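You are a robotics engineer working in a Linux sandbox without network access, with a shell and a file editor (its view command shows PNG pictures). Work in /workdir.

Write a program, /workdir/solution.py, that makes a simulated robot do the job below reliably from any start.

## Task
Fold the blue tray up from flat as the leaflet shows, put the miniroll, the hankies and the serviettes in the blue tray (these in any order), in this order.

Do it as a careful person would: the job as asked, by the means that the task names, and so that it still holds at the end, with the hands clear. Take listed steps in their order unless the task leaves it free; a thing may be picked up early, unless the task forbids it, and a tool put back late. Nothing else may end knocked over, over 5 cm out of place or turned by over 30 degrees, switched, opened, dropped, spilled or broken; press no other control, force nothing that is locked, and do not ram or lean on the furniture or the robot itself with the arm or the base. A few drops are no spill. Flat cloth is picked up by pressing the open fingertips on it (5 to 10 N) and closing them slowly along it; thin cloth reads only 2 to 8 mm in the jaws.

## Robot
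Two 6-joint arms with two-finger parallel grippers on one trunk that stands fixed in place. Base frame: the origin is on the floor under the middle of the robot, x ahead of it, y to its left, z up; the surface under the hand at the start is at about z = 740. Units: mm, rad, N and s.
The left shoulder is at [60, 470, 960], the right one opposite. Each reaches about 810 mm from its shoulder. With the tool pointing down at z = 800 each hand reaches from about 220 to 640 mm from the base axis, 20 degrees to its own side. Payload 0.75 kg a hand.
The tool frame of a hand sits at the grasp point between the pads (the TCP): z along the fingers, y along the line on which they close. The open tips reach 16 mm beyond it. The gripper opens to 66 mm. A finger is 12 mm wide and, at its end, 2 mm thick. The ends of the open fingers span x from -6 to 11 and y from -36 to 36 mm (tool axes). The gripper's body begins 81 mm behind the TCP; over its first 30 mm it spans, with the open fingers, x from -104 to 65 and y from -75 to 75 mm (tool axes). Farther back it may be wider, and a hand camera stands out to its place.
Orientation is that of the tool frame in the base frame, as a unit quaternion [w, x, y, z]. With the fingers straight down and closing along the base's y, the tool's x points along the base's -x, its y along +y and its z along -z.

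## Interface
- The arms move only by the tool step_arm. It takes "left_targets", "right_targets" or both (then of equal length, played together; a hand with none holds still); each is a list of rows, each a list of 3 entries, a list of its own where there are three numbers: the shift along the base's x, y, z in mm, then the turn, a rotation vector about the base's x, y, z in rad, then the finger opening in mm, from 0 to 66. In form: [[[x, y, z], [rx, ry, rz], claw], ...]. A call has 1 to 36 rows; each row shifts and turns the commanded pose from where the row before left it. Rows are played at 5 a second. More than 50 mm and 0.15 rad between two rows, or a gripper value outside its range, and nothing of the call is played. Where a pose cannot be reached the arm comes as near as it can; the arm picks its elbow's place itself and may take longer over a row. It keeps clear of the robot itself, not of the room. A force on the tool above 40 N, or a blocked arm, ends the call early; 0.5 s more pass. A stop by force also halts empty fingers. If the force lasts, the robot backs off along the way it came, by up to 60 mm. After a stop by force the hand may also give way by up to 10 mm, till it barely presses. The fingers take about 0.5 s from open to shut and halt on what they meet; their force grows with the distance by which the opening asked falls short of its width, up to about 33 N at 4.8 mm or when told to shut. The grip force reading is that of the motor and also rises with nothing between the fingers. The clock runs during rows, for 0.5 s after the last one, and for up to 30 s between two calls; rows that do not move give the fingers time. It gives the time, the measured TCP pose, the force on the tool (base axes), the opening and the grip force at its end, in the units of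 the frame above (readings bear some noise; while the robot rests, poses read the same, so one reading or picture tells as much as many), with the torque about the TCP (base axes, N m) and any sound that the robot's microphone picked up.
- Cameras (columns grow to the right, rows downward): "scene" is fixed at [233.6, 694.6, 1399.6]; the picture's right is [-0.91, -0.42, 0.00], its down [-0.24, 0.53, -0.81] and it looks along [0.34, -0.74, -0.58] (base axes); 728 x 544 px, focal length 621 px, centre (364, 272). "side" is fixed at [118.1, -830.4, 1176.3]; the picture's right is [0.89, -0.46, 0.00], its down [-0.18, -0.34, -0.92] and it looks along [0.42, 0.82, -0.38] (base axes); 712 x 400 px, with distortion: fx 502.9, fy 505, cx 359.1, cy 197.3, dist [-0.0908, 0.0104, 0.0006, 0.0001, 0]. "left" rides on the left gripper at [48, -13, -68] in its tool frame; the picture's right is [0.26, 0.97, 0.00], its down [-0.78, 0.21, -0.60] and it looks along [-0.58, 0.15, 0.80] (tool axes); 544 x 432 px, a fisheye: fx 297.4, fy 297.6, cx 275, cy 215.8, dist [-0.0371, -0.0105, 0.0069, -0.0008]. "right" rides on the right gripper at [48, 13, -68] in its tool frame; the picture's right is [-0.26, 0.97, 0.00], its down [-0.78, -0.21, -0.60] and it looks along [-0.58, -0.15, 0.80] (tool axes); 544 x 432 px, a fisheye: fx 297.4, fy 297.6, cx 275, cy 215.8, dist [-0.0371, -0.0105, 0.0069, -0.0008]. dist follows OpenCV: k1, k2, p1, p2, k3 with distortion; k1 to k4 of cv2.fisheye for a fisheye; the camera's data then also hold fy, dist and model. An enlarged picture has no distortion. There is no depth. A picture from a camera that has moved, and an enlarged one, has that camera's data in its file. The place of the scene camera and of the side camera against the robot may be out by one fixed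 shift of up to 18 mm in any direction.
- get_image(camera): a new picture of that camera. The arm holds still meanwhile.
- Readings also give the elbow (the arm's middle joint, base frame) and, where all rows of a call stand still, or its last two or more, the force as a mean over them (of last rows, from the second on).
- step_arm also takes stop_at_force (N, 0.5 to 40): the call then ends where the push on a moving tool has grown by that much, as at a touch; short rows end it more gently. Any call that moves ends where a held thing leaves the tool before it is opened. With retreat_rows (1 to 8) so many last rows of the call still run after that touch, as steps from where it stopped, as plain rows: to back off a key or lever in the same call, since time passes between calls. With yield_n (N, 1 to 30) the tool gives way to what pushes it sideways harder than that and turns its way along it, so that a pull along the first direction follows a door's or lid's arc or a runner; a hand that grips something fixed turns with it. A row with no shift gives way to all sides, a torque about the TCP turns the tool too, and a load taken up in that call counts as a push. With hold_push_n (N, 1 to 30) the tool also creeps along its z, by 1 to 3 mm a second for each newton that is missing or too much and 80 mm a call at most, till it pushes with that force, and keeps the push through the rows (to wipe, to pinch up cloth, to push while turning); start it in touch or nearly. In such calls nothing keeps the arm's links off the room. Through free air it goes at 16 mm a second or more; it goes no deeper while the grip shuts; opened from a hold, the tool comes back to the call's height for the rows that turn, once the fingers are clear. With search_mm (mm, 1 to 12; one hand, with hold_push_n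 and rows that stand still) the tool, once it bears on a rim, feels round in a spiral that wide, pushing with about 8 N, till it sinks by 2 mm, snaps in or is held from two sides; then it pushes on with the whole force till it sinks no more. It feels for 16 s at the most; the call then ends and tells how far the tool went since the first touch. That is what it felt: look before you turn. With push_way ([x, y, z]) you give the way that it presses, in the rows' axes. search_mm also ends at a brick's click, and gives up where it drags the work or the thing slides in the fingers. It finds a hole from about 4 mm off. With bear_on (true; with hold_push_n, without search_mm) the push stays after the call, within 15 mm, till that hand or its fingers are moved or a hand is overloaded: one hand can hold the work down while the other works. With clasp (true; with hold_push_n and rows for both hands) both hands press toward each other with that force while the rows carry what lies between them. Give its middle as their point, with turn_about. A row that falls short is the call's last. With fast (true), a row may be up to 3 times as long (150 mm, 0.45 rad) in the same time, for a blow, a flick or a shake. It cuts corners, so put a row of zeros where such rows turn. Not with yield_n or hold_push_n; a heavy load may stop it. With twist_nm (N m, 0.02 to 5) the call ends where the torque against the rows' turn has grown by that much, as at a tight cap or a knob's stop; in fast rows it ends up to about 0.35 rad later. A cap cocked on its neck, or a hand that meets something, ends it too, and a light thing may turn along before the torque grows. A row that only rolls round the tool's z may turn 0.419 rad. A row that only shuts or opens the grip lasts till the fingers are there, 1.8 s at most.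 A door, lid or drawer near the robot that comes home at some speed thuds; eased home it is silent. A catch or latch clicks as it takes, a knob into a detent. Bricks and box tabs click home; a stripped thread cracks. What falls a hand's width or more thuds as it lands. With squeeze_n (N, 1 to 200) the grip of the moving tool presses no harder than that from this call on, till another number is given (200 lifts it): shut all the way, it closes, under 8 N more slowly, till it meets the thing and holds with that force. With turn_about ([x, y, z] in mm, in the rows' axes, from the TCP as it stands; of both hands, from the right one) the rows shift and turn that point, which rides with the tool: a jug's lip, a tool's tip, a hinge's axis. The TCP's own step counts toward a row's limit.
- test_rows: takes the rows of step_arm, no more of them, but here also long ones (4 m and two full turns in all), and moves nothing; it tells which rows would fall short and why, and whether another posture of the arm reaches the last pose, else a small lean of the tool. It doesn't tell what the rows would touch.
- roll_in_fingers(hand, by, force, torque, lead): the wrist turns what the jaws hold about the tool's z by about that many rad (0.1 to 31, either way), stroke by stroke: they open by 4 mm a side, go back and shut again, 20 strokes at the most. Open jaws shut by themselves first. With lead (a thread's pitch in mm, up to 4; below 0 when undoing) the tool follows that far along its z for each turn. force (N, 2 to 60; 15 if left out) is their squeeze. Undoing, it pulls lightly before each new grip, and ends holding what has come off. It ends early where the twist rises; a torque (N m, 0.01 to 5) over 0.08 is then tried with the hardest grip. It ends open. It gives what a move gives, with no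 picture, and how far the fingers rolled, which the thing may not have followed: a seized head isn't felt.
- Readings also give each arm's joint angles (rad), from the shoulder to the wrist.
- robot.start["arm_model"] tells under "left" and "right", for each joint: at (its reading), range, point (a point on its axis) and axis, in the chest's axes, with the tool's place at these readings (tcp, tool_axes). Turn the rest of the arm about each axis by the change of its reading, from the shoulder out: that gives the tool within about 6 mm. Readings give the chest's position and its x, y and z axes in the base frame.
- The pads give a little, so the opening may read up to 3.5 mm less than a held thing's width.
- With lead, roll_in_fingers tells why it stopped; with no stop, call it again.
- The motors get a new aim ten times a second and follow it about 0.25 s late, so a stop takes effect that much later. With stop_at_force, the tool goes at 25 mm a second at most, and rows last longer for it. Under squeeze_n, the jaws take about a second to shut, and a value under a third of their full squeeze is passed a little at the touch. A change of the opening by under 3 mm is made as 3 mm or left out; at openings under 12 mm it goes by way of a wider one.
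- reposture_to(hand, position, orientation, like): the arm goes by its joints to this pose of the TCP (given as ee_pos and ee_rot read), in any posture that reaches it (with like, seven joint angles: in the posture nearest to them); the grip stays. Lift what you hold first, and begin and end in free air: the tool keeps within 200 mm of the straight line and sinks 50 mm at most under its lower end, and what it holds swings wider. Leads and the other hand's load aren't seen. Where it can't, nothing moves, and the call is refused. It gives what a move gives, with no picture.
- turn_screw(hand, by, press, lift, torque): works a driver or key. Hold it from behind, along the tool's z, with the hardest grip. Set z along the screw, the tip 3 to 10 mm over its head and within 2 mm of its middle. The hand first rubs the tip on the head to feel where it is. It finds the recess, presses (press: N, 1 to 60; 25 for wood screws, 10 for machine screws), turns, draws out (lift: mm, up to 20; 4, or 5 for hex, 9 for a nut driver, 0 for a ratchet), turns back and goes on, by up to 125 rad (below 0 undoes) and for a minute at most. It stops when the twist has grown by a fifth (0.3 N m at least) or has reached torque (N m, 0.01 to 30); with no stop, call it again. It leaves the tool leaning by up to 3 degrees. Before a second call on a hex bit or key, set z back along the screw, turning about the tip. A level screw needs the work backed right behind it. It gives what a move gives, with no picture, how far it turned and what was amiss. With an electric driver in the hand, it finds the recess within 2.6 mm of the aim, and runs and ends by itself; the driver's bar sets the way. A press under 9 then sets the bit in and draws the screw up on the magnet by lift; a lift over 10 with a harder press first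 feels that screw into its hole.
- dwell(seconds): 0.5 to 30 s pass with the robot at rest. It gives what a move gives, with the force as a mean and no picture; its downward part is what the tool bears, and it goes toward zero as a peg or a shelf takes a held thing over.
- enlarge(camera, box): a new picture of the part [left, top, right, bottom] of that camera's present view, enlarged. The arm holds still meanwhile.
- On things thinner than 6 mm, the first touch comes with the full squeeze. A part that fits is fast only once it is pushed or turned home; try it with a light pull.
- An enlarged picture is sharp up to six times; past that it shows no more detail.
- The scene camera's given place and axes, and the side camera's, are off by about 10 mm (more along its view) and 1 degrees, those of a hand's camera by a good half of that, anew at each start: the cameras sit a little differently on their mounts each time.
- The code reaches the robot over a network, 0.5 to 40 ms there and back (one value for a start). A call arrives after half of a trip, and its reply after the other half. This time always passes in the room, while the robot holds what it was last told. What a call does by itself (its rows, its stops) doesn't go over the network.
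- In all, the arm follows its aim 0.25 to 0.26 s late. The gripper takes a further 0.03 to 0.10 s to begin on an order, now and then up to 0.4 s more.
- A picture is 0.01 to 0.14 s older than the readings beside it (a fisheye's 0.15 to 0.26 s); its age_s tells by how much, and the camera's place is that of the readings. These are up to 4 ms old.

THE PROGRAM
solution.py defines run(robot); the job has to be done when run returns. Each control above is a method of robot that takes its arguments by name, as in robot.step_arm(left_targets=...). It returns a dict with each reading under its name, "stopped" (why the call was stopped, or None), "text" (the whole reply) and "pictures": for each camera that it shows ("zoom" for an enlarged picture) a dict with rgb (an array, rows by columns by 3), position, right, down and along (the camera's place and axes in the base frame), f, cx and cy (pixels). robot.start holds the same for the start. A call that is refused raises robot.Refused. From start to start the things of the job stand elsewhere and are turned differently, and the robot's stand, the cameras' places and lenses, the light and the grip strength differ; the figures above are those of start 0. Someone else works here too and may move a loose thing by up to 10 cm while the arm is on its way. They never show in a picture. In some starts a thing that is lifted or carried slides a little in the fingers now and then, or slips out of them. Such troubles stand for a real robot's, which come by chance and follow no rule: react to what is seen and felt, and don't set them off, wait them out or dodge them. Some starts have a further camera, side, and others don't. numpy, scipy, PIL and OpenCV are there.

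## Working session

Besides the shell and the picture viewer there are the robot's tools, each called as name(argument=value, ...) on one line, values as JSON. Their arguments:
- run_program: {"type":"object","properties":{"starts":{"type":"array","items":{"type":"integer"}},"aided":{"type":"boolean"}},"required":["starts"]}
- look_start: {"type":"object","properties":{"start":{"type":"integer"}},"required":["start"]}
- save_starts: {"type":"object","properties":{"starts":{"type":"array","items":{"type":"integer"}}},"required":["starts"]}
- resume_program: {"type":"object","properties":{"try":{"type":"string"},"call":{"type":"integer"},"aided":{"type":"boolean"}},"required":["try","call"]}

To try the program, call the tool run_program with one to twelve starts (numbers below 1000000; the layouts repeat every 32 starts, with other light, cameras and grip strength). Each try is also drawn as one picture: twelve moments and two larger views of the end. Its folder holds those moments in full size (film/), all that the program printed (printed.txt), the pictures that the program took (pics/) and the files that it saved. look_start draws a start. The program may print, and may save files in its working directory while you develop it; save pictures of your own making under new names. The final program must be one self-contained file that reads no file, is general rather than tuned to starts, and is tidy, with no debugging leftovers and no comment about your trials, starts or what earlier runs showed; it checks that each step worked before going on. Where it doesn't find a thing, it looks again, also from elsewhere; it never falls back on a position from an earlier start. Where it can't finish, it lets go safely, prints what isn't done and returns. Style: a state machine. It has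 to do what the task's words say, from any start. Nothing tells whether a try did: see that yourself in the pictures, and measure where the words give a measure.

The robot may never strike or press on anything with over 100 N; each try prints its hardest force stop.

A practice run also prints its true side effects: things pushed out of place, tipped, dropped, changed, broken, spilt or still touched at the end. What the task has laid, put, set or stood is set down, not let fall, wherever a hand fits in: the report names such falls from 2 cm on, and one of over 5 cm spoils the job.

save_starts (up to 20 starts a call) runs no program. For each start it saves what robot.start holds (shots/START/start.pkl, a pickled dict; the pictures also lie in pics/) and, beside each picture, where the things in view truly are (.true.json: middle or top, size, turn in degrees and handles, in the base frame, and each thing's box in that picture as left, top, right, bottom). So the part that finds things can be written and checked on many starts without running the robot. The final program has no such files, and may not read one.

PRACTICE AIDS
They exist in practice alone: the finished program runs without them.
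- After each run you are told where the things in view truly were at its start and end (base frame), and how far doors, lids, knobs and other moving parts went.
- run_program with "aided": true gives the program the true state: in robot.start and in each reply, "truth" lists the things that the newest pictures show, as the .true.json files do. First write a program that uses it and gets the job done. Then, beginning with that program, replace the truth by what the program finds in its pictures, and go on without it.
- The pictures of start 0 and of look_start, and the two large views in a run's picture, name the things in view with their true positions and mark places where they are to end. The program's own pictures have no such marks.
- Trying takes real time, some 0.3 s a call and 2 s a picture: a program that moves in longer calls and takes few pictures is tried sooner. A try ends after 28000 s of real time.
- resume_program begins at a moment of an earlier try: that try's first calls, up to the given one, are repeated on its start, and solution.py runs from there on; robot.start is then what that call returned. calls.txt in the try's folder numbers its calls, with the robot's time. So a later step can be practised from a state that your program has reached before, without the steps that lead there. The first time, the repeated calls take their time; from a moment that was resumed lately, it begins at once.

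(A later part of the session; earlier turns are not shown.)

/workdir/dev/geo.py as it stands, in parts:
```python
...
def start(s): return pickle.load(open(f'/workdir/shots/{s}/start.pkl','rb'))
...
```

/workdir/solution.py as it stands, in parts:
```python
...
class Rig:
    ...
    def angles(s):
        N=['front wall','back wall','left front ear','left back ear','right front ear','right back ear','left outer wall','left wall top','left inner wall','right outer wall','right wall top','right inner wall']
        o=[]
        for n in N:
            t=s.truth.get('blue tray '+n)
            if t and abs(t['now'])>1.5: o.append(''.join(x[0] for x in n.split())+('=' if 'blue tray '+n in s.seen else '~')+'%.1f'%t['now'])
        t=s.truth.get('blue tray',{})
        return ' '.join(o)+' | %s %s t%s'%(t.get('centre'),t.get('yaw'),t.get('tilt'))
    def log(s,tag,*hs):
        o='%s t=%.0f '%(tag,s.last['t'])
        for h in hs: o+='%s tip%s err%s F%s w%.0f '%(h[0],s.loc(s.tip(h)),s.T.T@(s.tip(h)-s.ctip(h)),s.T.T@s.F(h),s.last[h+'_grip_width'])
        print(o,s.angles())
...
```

View /workdir/my/a.png

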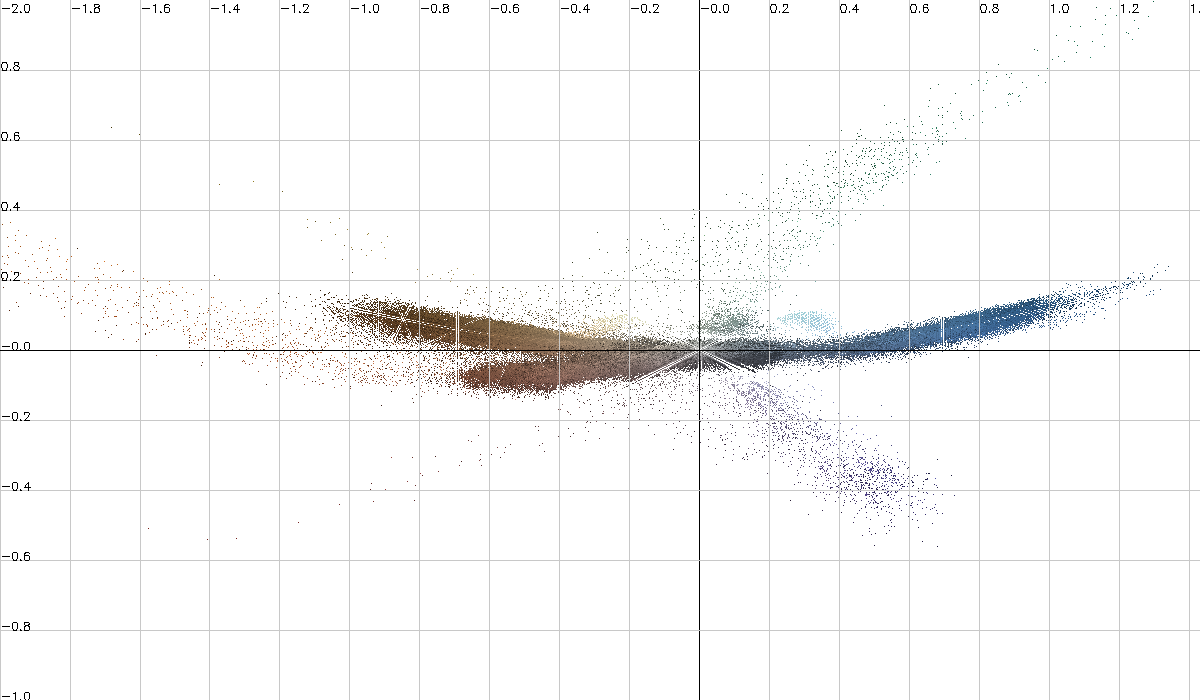

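View /workdir/my/m.png

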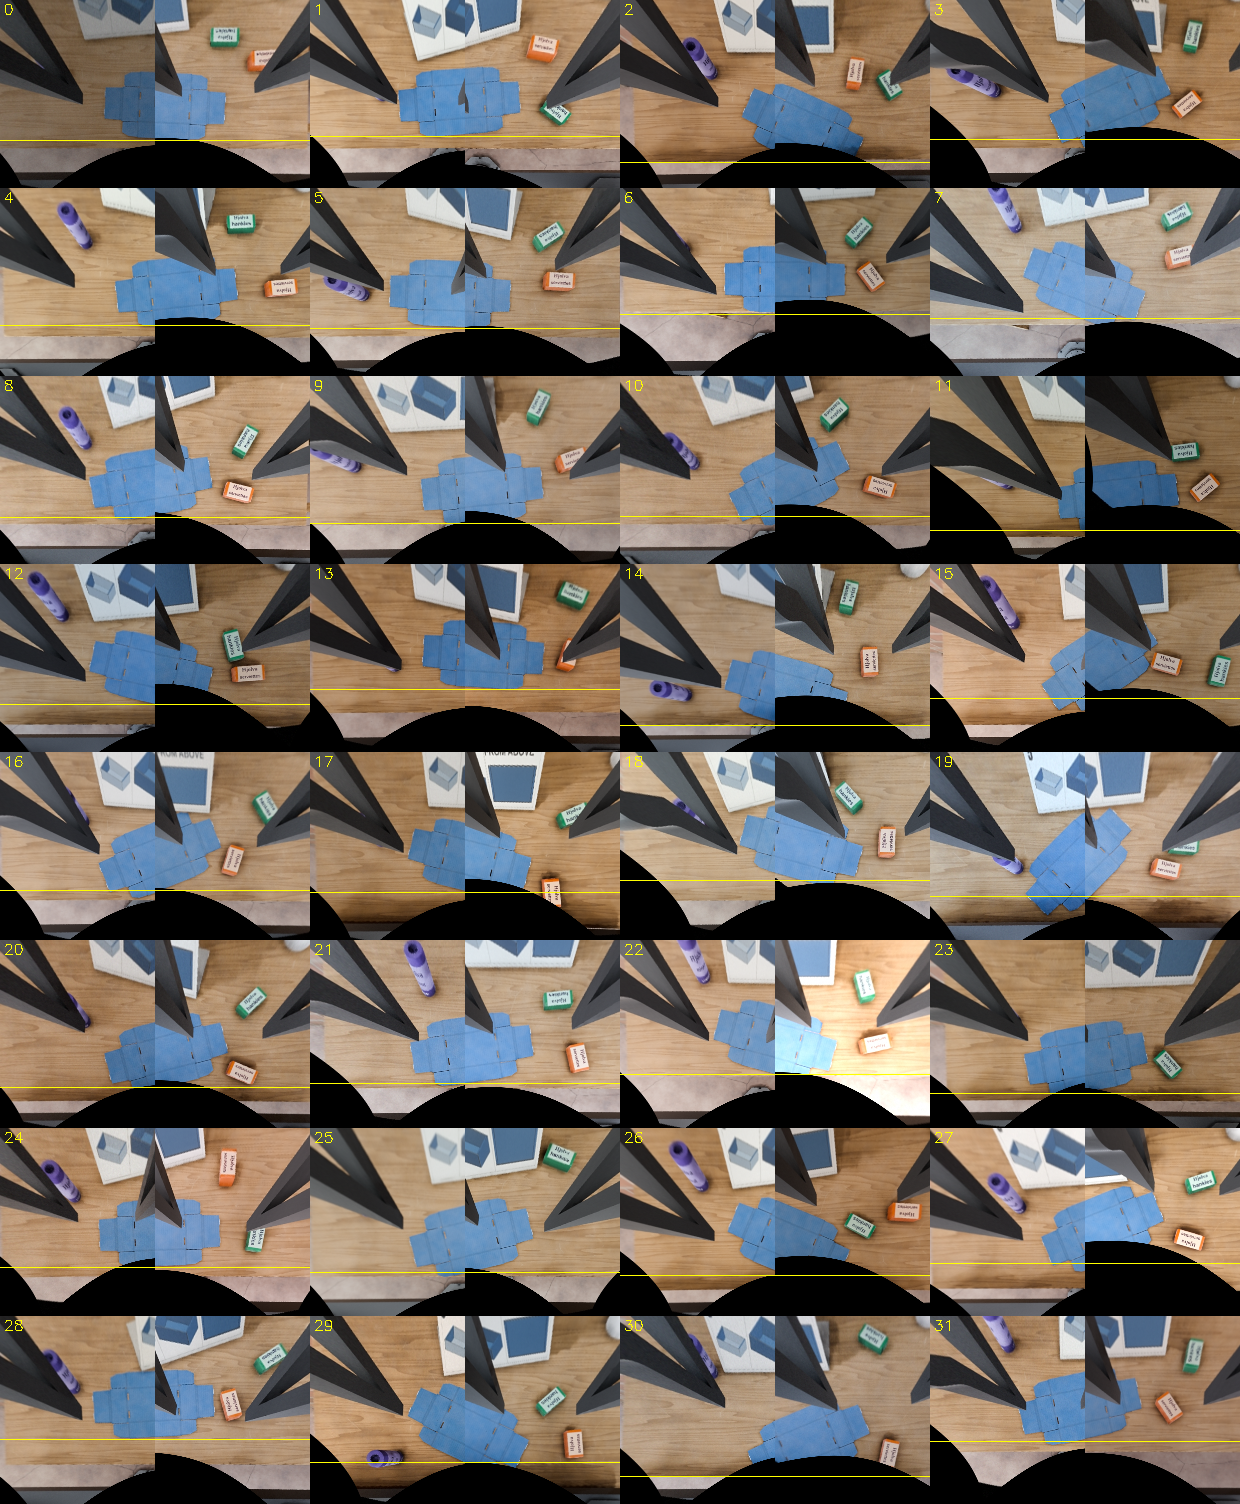

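```bash
cd /workdir; mkdir -p src
cat > src/a_arm.py <<'E'
"""Folds a card tray up from its flat blank and packs a roll and two packs into it.

Lengths are in mm and forces in N; angles are in degrees where poses of the job are
named and in radians inside the kinematics. The tray's own axes are X across it (away
from the robot) and Y along it (to the left).
"""
import itertools

import cv2
import numpy as np
from scipy import ndimage
from scipy.spatial.transform import Rotation

rad, deg = np.radians, np.degrees
X, Y, Z = np.eye(3)
TABLE = 740.0
SIDE = {"left": 1, "right": -1}
OTHER = {"left": "right", "right": "left"}
HAND_AT = {1: "left", -1: "right"}


# ---------------------------------------------------------------- geometry

def norm(v):
    return float(np.linalg.norm(v))


def unit(v):
    return np.asarray(v, float) / max(norm(v), 1e-9)


def turn(v):
    """Rotation matrix of a rotation vector."""
    return cv2.Rodrigues(np.asarray(v, float))[0]


def turn_of(R):
    return Rotation.from_matrix(R).as_rotvec()


def level(angle):
    """Level unit vector at an angle from the x axis."""
    return np.array([np.cos(angle), np.sin(angle), 0.0])


def wrapped(angle, period):
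    return (angle + period / 2) % period - period / 2


def posture(back, lean=0.0, tilt=0.0):
    """Hand pointing down with its x axis along the level direction `back`; the fingers
    swing by `lean` degrees toward that axis and by `tilt` degrees along the jaws' line."""
    return np.c_[back, np.cross(-Z, back), -Z] @ turn(-X * rad(tilt)) @ turn(Y * rad(lean))


# ---------------------------------------------------------------- arms

JOINTS = [0, 1, 3, 4, 5, 6]
UPPER_ARM, FOREARM, WRIST_TO_TCP, CRANK = 305.9, 300.0, 199.8, 0.1974
TOOL_AXES = np.array([[0, 0, 1], [0, 1, 0], [-1, 0, 0.0]])
JOINT_RANGE = np.array([[-3.05, 3.05], [-1.81, 1.2217], [0.035, 3.1],
                        [-3.05, 3.05], [-1.83, 2.19], [-3.05, 3.05]])
STIFFNESS = np.array([60, 140, 170, 15, 30, 10.0])
FINGERTIP = np.array([0, 0, 16.0])


class Arm:
    """One arm: its kinematics, its errors as far as known, and the plan it follows.

    Plans are made for the true hand. `offset` (true minus read joint angles), `sag` and
    `play` (how the soft joints come to rest off their aim) turn them into commands.
    """

    def __init__(self, name, reading):
        self.name = name
        self.mirror = -SIDE[name]
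        self.shoulder = np.array([60, 470 * SIDE[name], 960.0])
        self.offset = np.zeros(6)
        self.sag = np.array([0, 7, 22, 0, -3, 0]) * 1e-3
        self.play = np.array([3.5, 13, 10, 3, 6, 3]) * 1e-3
        self.point = FINGERTIP
        self.jaws = reading[name + "_grip_width"]
        self.read(reading)
        self.restart()

    def chain(self, q):
        """TCP, tool axes, joint axes and a point on each joint's axis."""
        m = self.mirror
        A = turn(Z * m * q[0])
        elbow = self.shoulder + A @ turn(Y * (q[1] + CRANK)) @ Z * UPPER_ARM
        B = A @ turn(Y * (q[1] + q[2] - np.pi / 2))
        wrist = elbow + B[:, 0] * FOREARM
        C = B @ turn(X * m * q[3])
        D = C @ turn(Y * q[4])
        R = D @ turn(X * m * q[5]) @ TOOL_AXES
        axes = np.array([m * Z, A[:, 1], A[:, 1], m * B[:, 0], C[:, 1], m * D[:, 0]])
        points = np.array([self.shoulder, self.shoulder, elbow, wrist, wrist, wrist])
        return wrist + R[:, 2] * WRIST_TO_TCP, R, axes, points

    def solve(self, tcp, R, near=None):
        """Joint angles for a pose of the TCP, the wrist's nearest to `near`."""
        w = tcp - R[:, 2] * WRIST_TO_TCP - self.shoulder
        d = min(norm(w), UPPER_ARM + FOREARM - 0.01)
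        pan = np.arctan2(w[1], w[0])
        lift = np.arctan2(np.hypot(w[0], w[1]), w[2]) - np.arccos(
            (UPPER_ARM ** 2 + d * d - FOREARM ** 2) / (2 * UPPER_ARM * d))
        bend = np.arccos((d * d - UPPER_ARM ** 2 - FOREARM ** 2) / (2 * UPPER_ARM * FOREARM))
        M = (turn(Z * pan) @ turn(Y * (lift + bend - np.pi / 2))).T @ R @ TOOL_AXES.T
        m = self.mirror
        q = np.array([m * pan, lift - CRANK, bend + CRANK, m * np.arctan2(M[1, 0], -M[2, 0]),
                      np.arccos(np.clip(M[0, 0], -1, 1)), m * np.arctan2(M[0, 1], M[0, 2])])
        if near is None:
            return q
        options = [q, q * [1, 1, 1, 1, -1, 1] + [0, 0, 0, np.pi, 0, np.pi]]
        for option in options:
            option[3:] = near[3:] + wrapped(option[3:] - near[3:], 2 * np.pi)
        return min(options, key=lambda option: abs(option - near).sum())

    def read(self, reading):
        w, x, y, z = reading[self.name + "_ee_rot"]
        self.read_pose = (np.array(reading[self.name + "_ee_pos"]),
                          Rotation.from_quat([x, y, z, w]).as_matrix())
        self.read_q = self.solve(*self.read_pose, np.array(reading[self.name + "_joint angles"])[JOINTS])
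        self.force = np.array(reading[self.name + "_contact_force"])
        self.torque = np.array(reading[self.name + "_ft_torque"])
        self.width = reading[self.name + "_grip_width"]
        self.grip_force = reading[self.name + "_finger_force"]

    def where(self, point=None):
        """Where a point of the hand (the working point, if none is given) truly is."""
        tcp, R = self.chain(self.read_q + self.offset)[:2]
        return tcp + R @ (self.point if point is None else point)

    def axes(self):
        return self.chain(self.read_q + self.offset)[1]

    def restart(self):
        """Plans on from the measured pose, which the robot commands after a stop."""
        self.sent = self.read_pose
        self.q = self.read_q + self.offset
        self.tip, self.R = self.where(), self.axes()
        self.push = np.zeros(3)
        self.heading = np.zeros(6)

    def work_with(self, point):
        """Makes another point of the hand the one that waypoints place."""
        self.tip = self.tip + self.R @ (point - self.point)
        self.point = np.array(point, float)

    def command(self):
        """The joint angles that bring the hand to its planned pose and push."""
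        _, _, axes, points = self.chain(self.q)
        torque = np.cross(axes, self.tip - points) @ self.push / 1000
        return self.q - self.offset - self.sag + self.play * self.heading + torque / STIFFNESS

    def plan(self, waypoints, speed, rate):
        """Cuts waypoints (tip, axes, jaws, push; None keeps a value) into rows."""
        now, steps = [self.tip, self.R, self.jaws, self.push], []
        for waypoint in waypoints:
            goal = [old if new is None else new
                    for old, new in itertools.zip_longest(now, waypoint)]
            shift, swing, gain = goal[0] - now[0], turn_of(goal[1] @ now[1].T), goal[3] - now[3]
            count = max(1, norm(shift) / speed, norm(swing) / rate, norm(gain) / 3)
            by_joints = norm(swing) > 0.6
            if by_joints:
                begin = self.solve(now[0] - now[1] @ self.point, now[1], None if steps else self.q)
                change = self.solve(goal[0] - goal[1] @ self.point, goal[1]) - begin
                count = max(count, norm(change[3:]) / rate)
            count = int(np.ceil(count))
            for part in np.arange(1, count + 1) / count:
                R = self.chain(begin + change * part)[1] if by_joints else turn(swing * part) @ now[1]
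                steps.append((now[0] + shift * part, R, goal[2], now[3] + gain * part))
            now = goal
        return steps

    def row(self, step):
        self.tip, self.R, self.jaws, self.push = step
        q = self.solve(self.tip - self.R @ self.point, self.R, self.q)
        self.heading = np.clip(self.heading + (q - self.q) / 0.002, -1, 1)
        self.q = q
        tcp, R = self.chain(self.command())[:2]
        shift, swing = tcp - self.sent[0], turn_of(R @ self.sent[1].T)
        shift = unit(shift) * min(norm(shift), 49.5)
        swing = unit(swing) * min(norm(swing), 0.149)
        self.sent = self.sent[0] + shift, turn(swing) @ self.sent[1]
        return [shift.tolist(), swing.tolist(), float(self.jaws)]

    def lag(self):
        """Read minus commanded joint angles."""
        return self.read_q - self.solve(*self.sent, self.read_q)

    def learn(self):
        """At rest in free air: takes the miss into the next commands."""
        self.sag = self.sag + 0.7 * (self.lag() + self.play * self.heading - self.sag)


class Jolt(Exception):
    """A move was cut short by the force limit."""


class Body:
    """Both arms, moved together along waypoints."""

    def __init__(self, robot):
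        self.robot = robot
        self.arms = {name: Arm(name, robot.start) for name in SIDE}
        self.heard = ""

    def take(self, reply):
        for arm in self.arms.values():
            arm.read(reply)
        self.heard += "".join(line for line in reply["text"].split("\n") if "heard" in line)

    def go(self, paths, speed=25, rate=0.1, rest=0, free=False, **options):
        """Follows the waypoints of each hand in `paths`, `speed` mm and `rate` rad a row."""
        plans = {name: self.arms[name].plan(path, speed, rate) for name, path in paths.items()}
        length = max(map(len, plans.values())) + rest
        for plan in plans.values():
            plan += plan[-1:] * (length - len(plan))
        done = 0
        while done < length:
            rows = {name + "_targets": [self.arms[name].row(step) for step in plan[done:done + 36]]
                    for name, plan in plans.items()}
            reply = self.robot.step_arm(**rows, **options)
            self.take(reply)
            if reply["stopped"] and "left the tool" not in reply["text"]:
                for arm in self.arms.values():
                    arm.restart()
                raise Jolt(reply["stopped"])
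            for name in plans:
                if reply["stopped"] or name + " hand out of reach" in reply["text"]:
                    self.arms[name].restart()
                    free = False
            done += 36
        if free:
            for name in plans:
                self.arms[name].learn()

    def dwell(self, seconds):
        self.take(self.robot.dwell(seconds=seconds))
E
cat > dev/x1.py <<'E'
import pickle
np.set_printoptions(precision=1,suppress=True,linewidth=200,floatmode='fixed',sign=' ')
def run(robot):
    b=Body(robot); A=b.arms; log=[]; pics=[]; T={t['name']:t for t in robot.start['truth']}
    def note(tag):
        for h,a in A.items(): log.append((h,tag,a.q.copy(),a.heading.copy(),a.lag(),a.force.copy()))
    def shot(*cams):
        for c in cams:
            r=robot.get_image(camera=c); pics.append((c,r['pictures'][c],{k:v for k,v in r.items() if k.startswith(('left','right'))}))
            for t in r['truth']: T[t['name']]=t
    def wiggle(tag,n=1):
        q0={h:a.q.copy() for h,a in A.items()}
        for s in (.06,0,-.06,0)*n:
            b.go({h:[(a.chain(q0[h]+s)[0]+a.chain(q0[h]+s)[1]@a.point,a.chain(q0[h]+s)[1])] for h,a in A.items()},speed=20,rate=.05,rest=1); note(tag)
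    for a in A.values(): a.play=a.play*0+.002
    b.go({h:[(np.array([280,SIDE[h]*330,1020.]),posture(-X))] for h in A},speed=40,rate=.14,rest=2); note('s1'); shot('scene','left','right')
    wiggle('w1')
    b.go({h:[(np.array([450,SIDE[h]*380,1000.]),posture(-X,-15))] for h in A},speed=40,rate=.14,rest=2); note('s2'); shot('left','right')
    t=T['blue tray']; c=np.array([t['centre'][0],t['centre'][1],740.])
    for k,(x,y,z,az,l,tl) in enumerate([(-20,170,190,90,0,0),(-20,170,130,135,20,0),(-40,170,150,180,0,-25),(-20,170,150,180,10,15),(-30,150,170,-135,25,0),(0,120,150,-90,30,0),(0,140,130,-90,15,0)]):
        b.go({h:[(c+[x,SIDE[h]*y,z],posture(level(rad(az)*SIDE[h]),l,tl*SIDE[h]))] for h in A},speed=35,rate=.14,rest=2); note('v%d'%k); shot('left','right')
    wiggle('w2')
    P={h:c+turn(Z*rad((t['yaw']+180)%180-90))@[0,SIDE[h]*140,0] for h in A}
    b.go({h:[(P[h]+Z*40,posture(-SIDE[h]*Y,15),0)] for h in A},free=True,rest=1); b.go({h:[(P[h]+Z*20,)] for h in A},free=True); note('t0')
    b.go({h:[(P[h]-Z*5,)] for h in A},speed=2.5); note('t1')
    for F in (0,3,6):
        b.go({h:[(None,None,None,-Z*F)] for h in A},rest=1); log.append(('touch',F,{h:(a.read_q,a.force) for h,a in A.items()})); print(F,[(a.where(),a.force) for a in A.values()])
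    b.go({h:[(None,None,None,Z*0),(P[h]+Z*100,)] for h in A})
    pickle.dump((log,pics,T),open('cal.pkl','wb'))
E
cat src/a_arm.py dev/x1.py > solution.py; python3 - <<'E'
import sys; sys.path.insert(0,'dev'); from geo import start
exec(open('solution.py').read())
a=Arm('right',start(0)); print(a.read_q,start(0)['right_joint angles'],a.where(), posture(-X), posture(-X,20),posture(-X,0,20))
for h in SIDE:
  a=Arm(h,start(0))
  for c in ([430,-38,740.],[490,20,740],[345,-133,740],[488,-71,740]):
    c=np.array(c)
    for k,(x,y,z,az,l,tl) in enumerate([(-20,170,190,90,0,0),(-20,170,130,135,20,0),(-40,170,150,180,0,-25),(-20,170,150,180,10,15),(-30,150,170,-135,25,0),(0,120,150,-90,30,0),(0,140,130,-90,15,0)]):
        R=posture(level(rad(az)*SIDE[h]),l,tl*SIDE[h]); t=c+[x,SIDE[h]*y,z]; print(h,k,deg(a.solve(t-16*R[:,2],R)).round(),norm(t-216*R[:,2]-a.shoulder).__round__(),t-216*R[:,2])
E
```

```text
[ 0.7  0.2  1.4  0.0  1.6  0.7] [0.721, 0.173, 0.0, 1.431, 0.0, 1.553, 0.714] [ 365.5 -201.1 1020.0] [[-1.0  0.0  0.0]
 [ 0.0  1.0  0.0]
 [ 0.0  0.0 -1.0]] [[-0.9  0.0 -0.3]
 [ 0.0  1.0  0.0]
 [ 0.3  0.0 -0.9]] [[-1.0  0.0  0.0]
 [ 0.0  0.9  0.3]
 [ 0.0  0.3 -0.9]]
left 0 [ 44.0  27.0  73.0  -0.0  80.0 -46.0] 521 [  410.0   132.0  1146.0]
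left 1 [ 44.0  48.0  50.0  -0.0 102.0  -1.0] 572 [  462.2    79.8  1073.0]
left 2 [  37.0   18.0  101.0   27.0   49.0   21.0] 431 [  390.0   223.3  1085.8]
left 3 [ 45.0  45.0  52.0  -3.0 101.0  47.0] 568 [  447.5    76.9  1095.5]
left 4 [ 36.0  32.0  73.0  25.0  80.0  76.0] 521 [  464.5   176.5  1105.8]
left 5 [  37.0   27.0   87.0   31.0   51.0  111.0] 479 [  430.0   190.0  1077.1]
left 6 [  40.0   31.0   81.0   13.0   60.0  124.0] 498 [  430.0   157.9  1078.6]
left 0 [ 34.0  30.0  69.0  -0.0  81.0 -56.0] 530 [  470.0   190.0  1146.0]
left 1 [ 36.0  51.0  45.0  -3.0 104.0 -10.0] 580 [  522.2   137.8  1073.0]
left 2 [ 26.0  21.0  95.0  27.0  56.0  12.0] 451 [  450.0   281.3  1085.8]
left 3 [ 37.0  47.0  48.0  -6.0 102.0  38.0] 575 [  507.5   134.9  1095.5]
left 4 [ 27.0  37.0  65.0  24.0  87.0  69.0] 541 [  524.5   234.5  1105.8]
left 5 [  27.0   31.0   81.0   32.0   58.0  103.0] 498 [  490.0   248.0  1077.1]
left 6 [  31.0   34.0   75.0   14.0   64.0  115.0] 513 [  490.0   215.9  1078.6]
left 0 [ 59.0  32.0  65.0  -0.0  83.0 -31.0] 541 [  325.0    37.0  1146.0]
left 1 [  57.0   55.0   37.0    4.0  108.0   12.0] 591 [ 377.2  -15.2 1073.0]
left 2 [ 54.0  19.0  98.0  21.0  44.0  42.0] 439 [  305.0   128.3  1085.8]
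left 3 [  58.0   52.0   38.0    1.0  108.0   60.0] 590 [ 362.5  -18.1 1095.5]
left 4 [ 51.0  33.0  72.0  26.0  75.0  89.0] 524 [  379.5    81.5  1105.8]
left 5 [  53.0   28.0   85.0   25.0   45.0  128.0] 485 [  345.0    95.0  1077.1]
left 6 [  55.0   33.0   76.0   10.0   59.0  141.0] 511 [  345.0    62.9  1078.6]
left 0 [ 42.0  44.0  44.0  -0.0  92.0 -48.0] 582 [  468.0    99.0  1146.0]
left 1 [ 43.0  68.0  12.0  -1.0 120.0  -3.0] 635 [  520.2    46.8  1073.0]
left 2 [ 36.0  29.0  82.0  24.0  56.0  24.0] 495 [  448.0   190.3  1085.8]
left 3 [ 44.0  66.0  12.0  -4.0 120.0  44.0] 631 [  505.5    43.9  1095.5]
left 4 [ 35.0  49.0  42.0  25.0  93.0  81.0] 585 [  522.5   143.5  1105.8]
left 5 [  36.0   40.0   64.0   28.0   60.0  116.0] 543 [  488.0   157.0  1077.1]
left 6 [  39.0   45.0   55.0   12.0   71.0  126.0] 562 [  488.0   124.9  1078.6]
right 0 [ 37.0  18.0  88.0   0.0  74.0 -53.0] 475 [ 410.0 -208.0 1146.0]
right 1 [38.0 36.0 72.0 -2.0 92.0 -7.0] 523 [ 462.2 -155.8 1073.0]
right 2 [  27.0   11.0  111.0   29.0   50.0   10.0] 392 [ 390.0 -299.3 1085.8]
right 3 [39.0 33.0 74.0 -5.0 91.0 41.0] 519 [ 447.5 -152.9 1095.5]
right 4 [ 28.0  24.0  86.0  24.0  79.0  67.0] 482 [ 464.5 -252.5 1105.8]
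right 5 [ 29.0  20.0  99.0  34.0  51.0  99.0] 438 [ 430.0 -266.0 1077.1]
right 6 [  33.0   23.0   94.0   15.0   56.0  115.0] 455 [ 430.0 -233.9 1078.6]
right 0 [ 38.0  35.0  60.0   0.0  85.0 -52.0] 552 [ 470.0 -150.0 1146.0]
right 1 [ 39.0  63.0  20.0  -2.0 116.0  -7.0] 604 [ 522.2  -97.8 1073.0]
right 2 [ 30.0  24.0  90.0  26.0  56.0  17.0] 469 [ 450.0 -241.3 1085.8]
right 3 [ 40.0  57.0  28.0  -5.0 112.0  40.0] 599 [ 507.5  -94.9 1095.5]
right 4 [ 31.0  41.0  57.0  24.0  89.0  74.0] 559 [ 524.5 -194.5 1105.8]
right 5 [  31.0   35.0   74.0   30.0   58.0  108.0] 517 [ 490.0 -208.0 1077.1]
right 6 [  34.0   38.0   68.0   13.0   66.0  120.0] 534 [ 490.0 -175.9 1078.6]
right 0 [ 32.0  -4.0 117.0   0.0  67.0 -58.0] 364 [ 325.0 -303.0 1146.0]
right 1 [ 35.0  15.0 108.0  -4.0  77.0  -9.0] 402 [ 377.2 -250.8 1073.0]
right 2 [ 17.0  -8.0 135.0  32.0  50.0  -3.0] 286 [ 305.0 -394.3 1085.8]
right 3 [ 36.0  11.0 109.0  -6.0  77.0  40.0] 399 [ 362.5 -247.9 1095.5]
right 4 [  21.0    4.0  116.0   24.0   72.0   56.0] 372 [ 379.5 -347.5 1105.8]
right 5 [  21.0    1.0  126.0   39.0   48.0   86.0] 327 [ 345.0 -361.0 1077.1]
right 6 [  26.0    3.0  123.0   18.0   48.0  105.0] 339 [ 345.0 -328.9 1078.6]
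right 0 [ 29.0  24.0  79.0   0.0  77.0 -61.0] 503 [ 468.0 -241.0 1146.0]
right 1 [ 31.0  43.0  60.0  -5.0  96.0 -13.0] 551 [ 520.2 -188.8 1073.0]
right 2 [  20.0   18.0  101.0   29.0   56.0    5.0] 430 [ 448.0 -332.3 1085.8]
right 3 [33.0 39.0 63.0 -7.0 95.0 34.0] 545 [ 505.5 -185.9 1095.5]
right 4 [ 22.0  32.0  74.0  23.0  86.0  63.0] 519 [ 522.5 -285.5 1105.8]
right 5 [ 22.0  27.0  88.0  33.0  58.0  96.0] 476 [ 488.0 -299.0 1077.1]
right 6 [  25.0   29.0   84.0   15.0   62.0  109.0] 488 [ 488.0 -266.9 1078.6]
```

```bash
cd /workdir; python3 - <<'E'
s=open('src/a_arm.py').read()
s=s.replace('''    def read(self, reading):
''','''    def reachable(self, tip, R, reach=555.0):
        """The place nearest to `tip`, at its height, that the fingertips reach with ease."""
        w = tip - R[:, 2] * WRIST_TO_TIP - self.shoulder
        excess = np.hypot(w[0], w[1]) - np.sqrt(reach ** 2 - w[2] ** 2)
        return tip - unit(w * [1, 1, 0]) * max(excess, 0)

    def read(self, reading):
''').replace('''FINGERTIP = np.array([0, 0, 16.0])
''','''FINGERTIP = np.array([0, 0, 16.0])
WRIST_TO_TIP = WRIST_TO_TCP + FINGERTIP[2]
''')
open('src/a_arm.py','w').write(s)
s=open('dev/x1.py').read()
a=s.index('    for k,(x,y,z,az'); b=s.index("    wiggle('w2')")
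s=s[:a]+'''    for k,(y,z,az,l,tl) in enumerate([(170,200,90,0,0),(190,140,110,15,20),(170,150,180,-15,-25),(190,150,180,15,10),(170,170,-135,25,0),(165,150,-90,30,15),(160,135,-90,10,-15)]):
        W={}
        for h,a in A.items():
            R=posture(level(rad(az)*SIDE[h]),l,tl*SIDE[h]); W[h]=[(a.reachable(c+[-25,SIDE[h]*y,z]+R[:,2]*[100,100,0],R),R)]
        b.go(W,speed=35,rate=.14,rest=2); note('v%d'%k); shot('left','right')
'''+s[b:]
open('dev/x1.py','w').write(s)
E
cat src/a_arm.py dev/x1.py > solution.py
```

```text
(no output)
```

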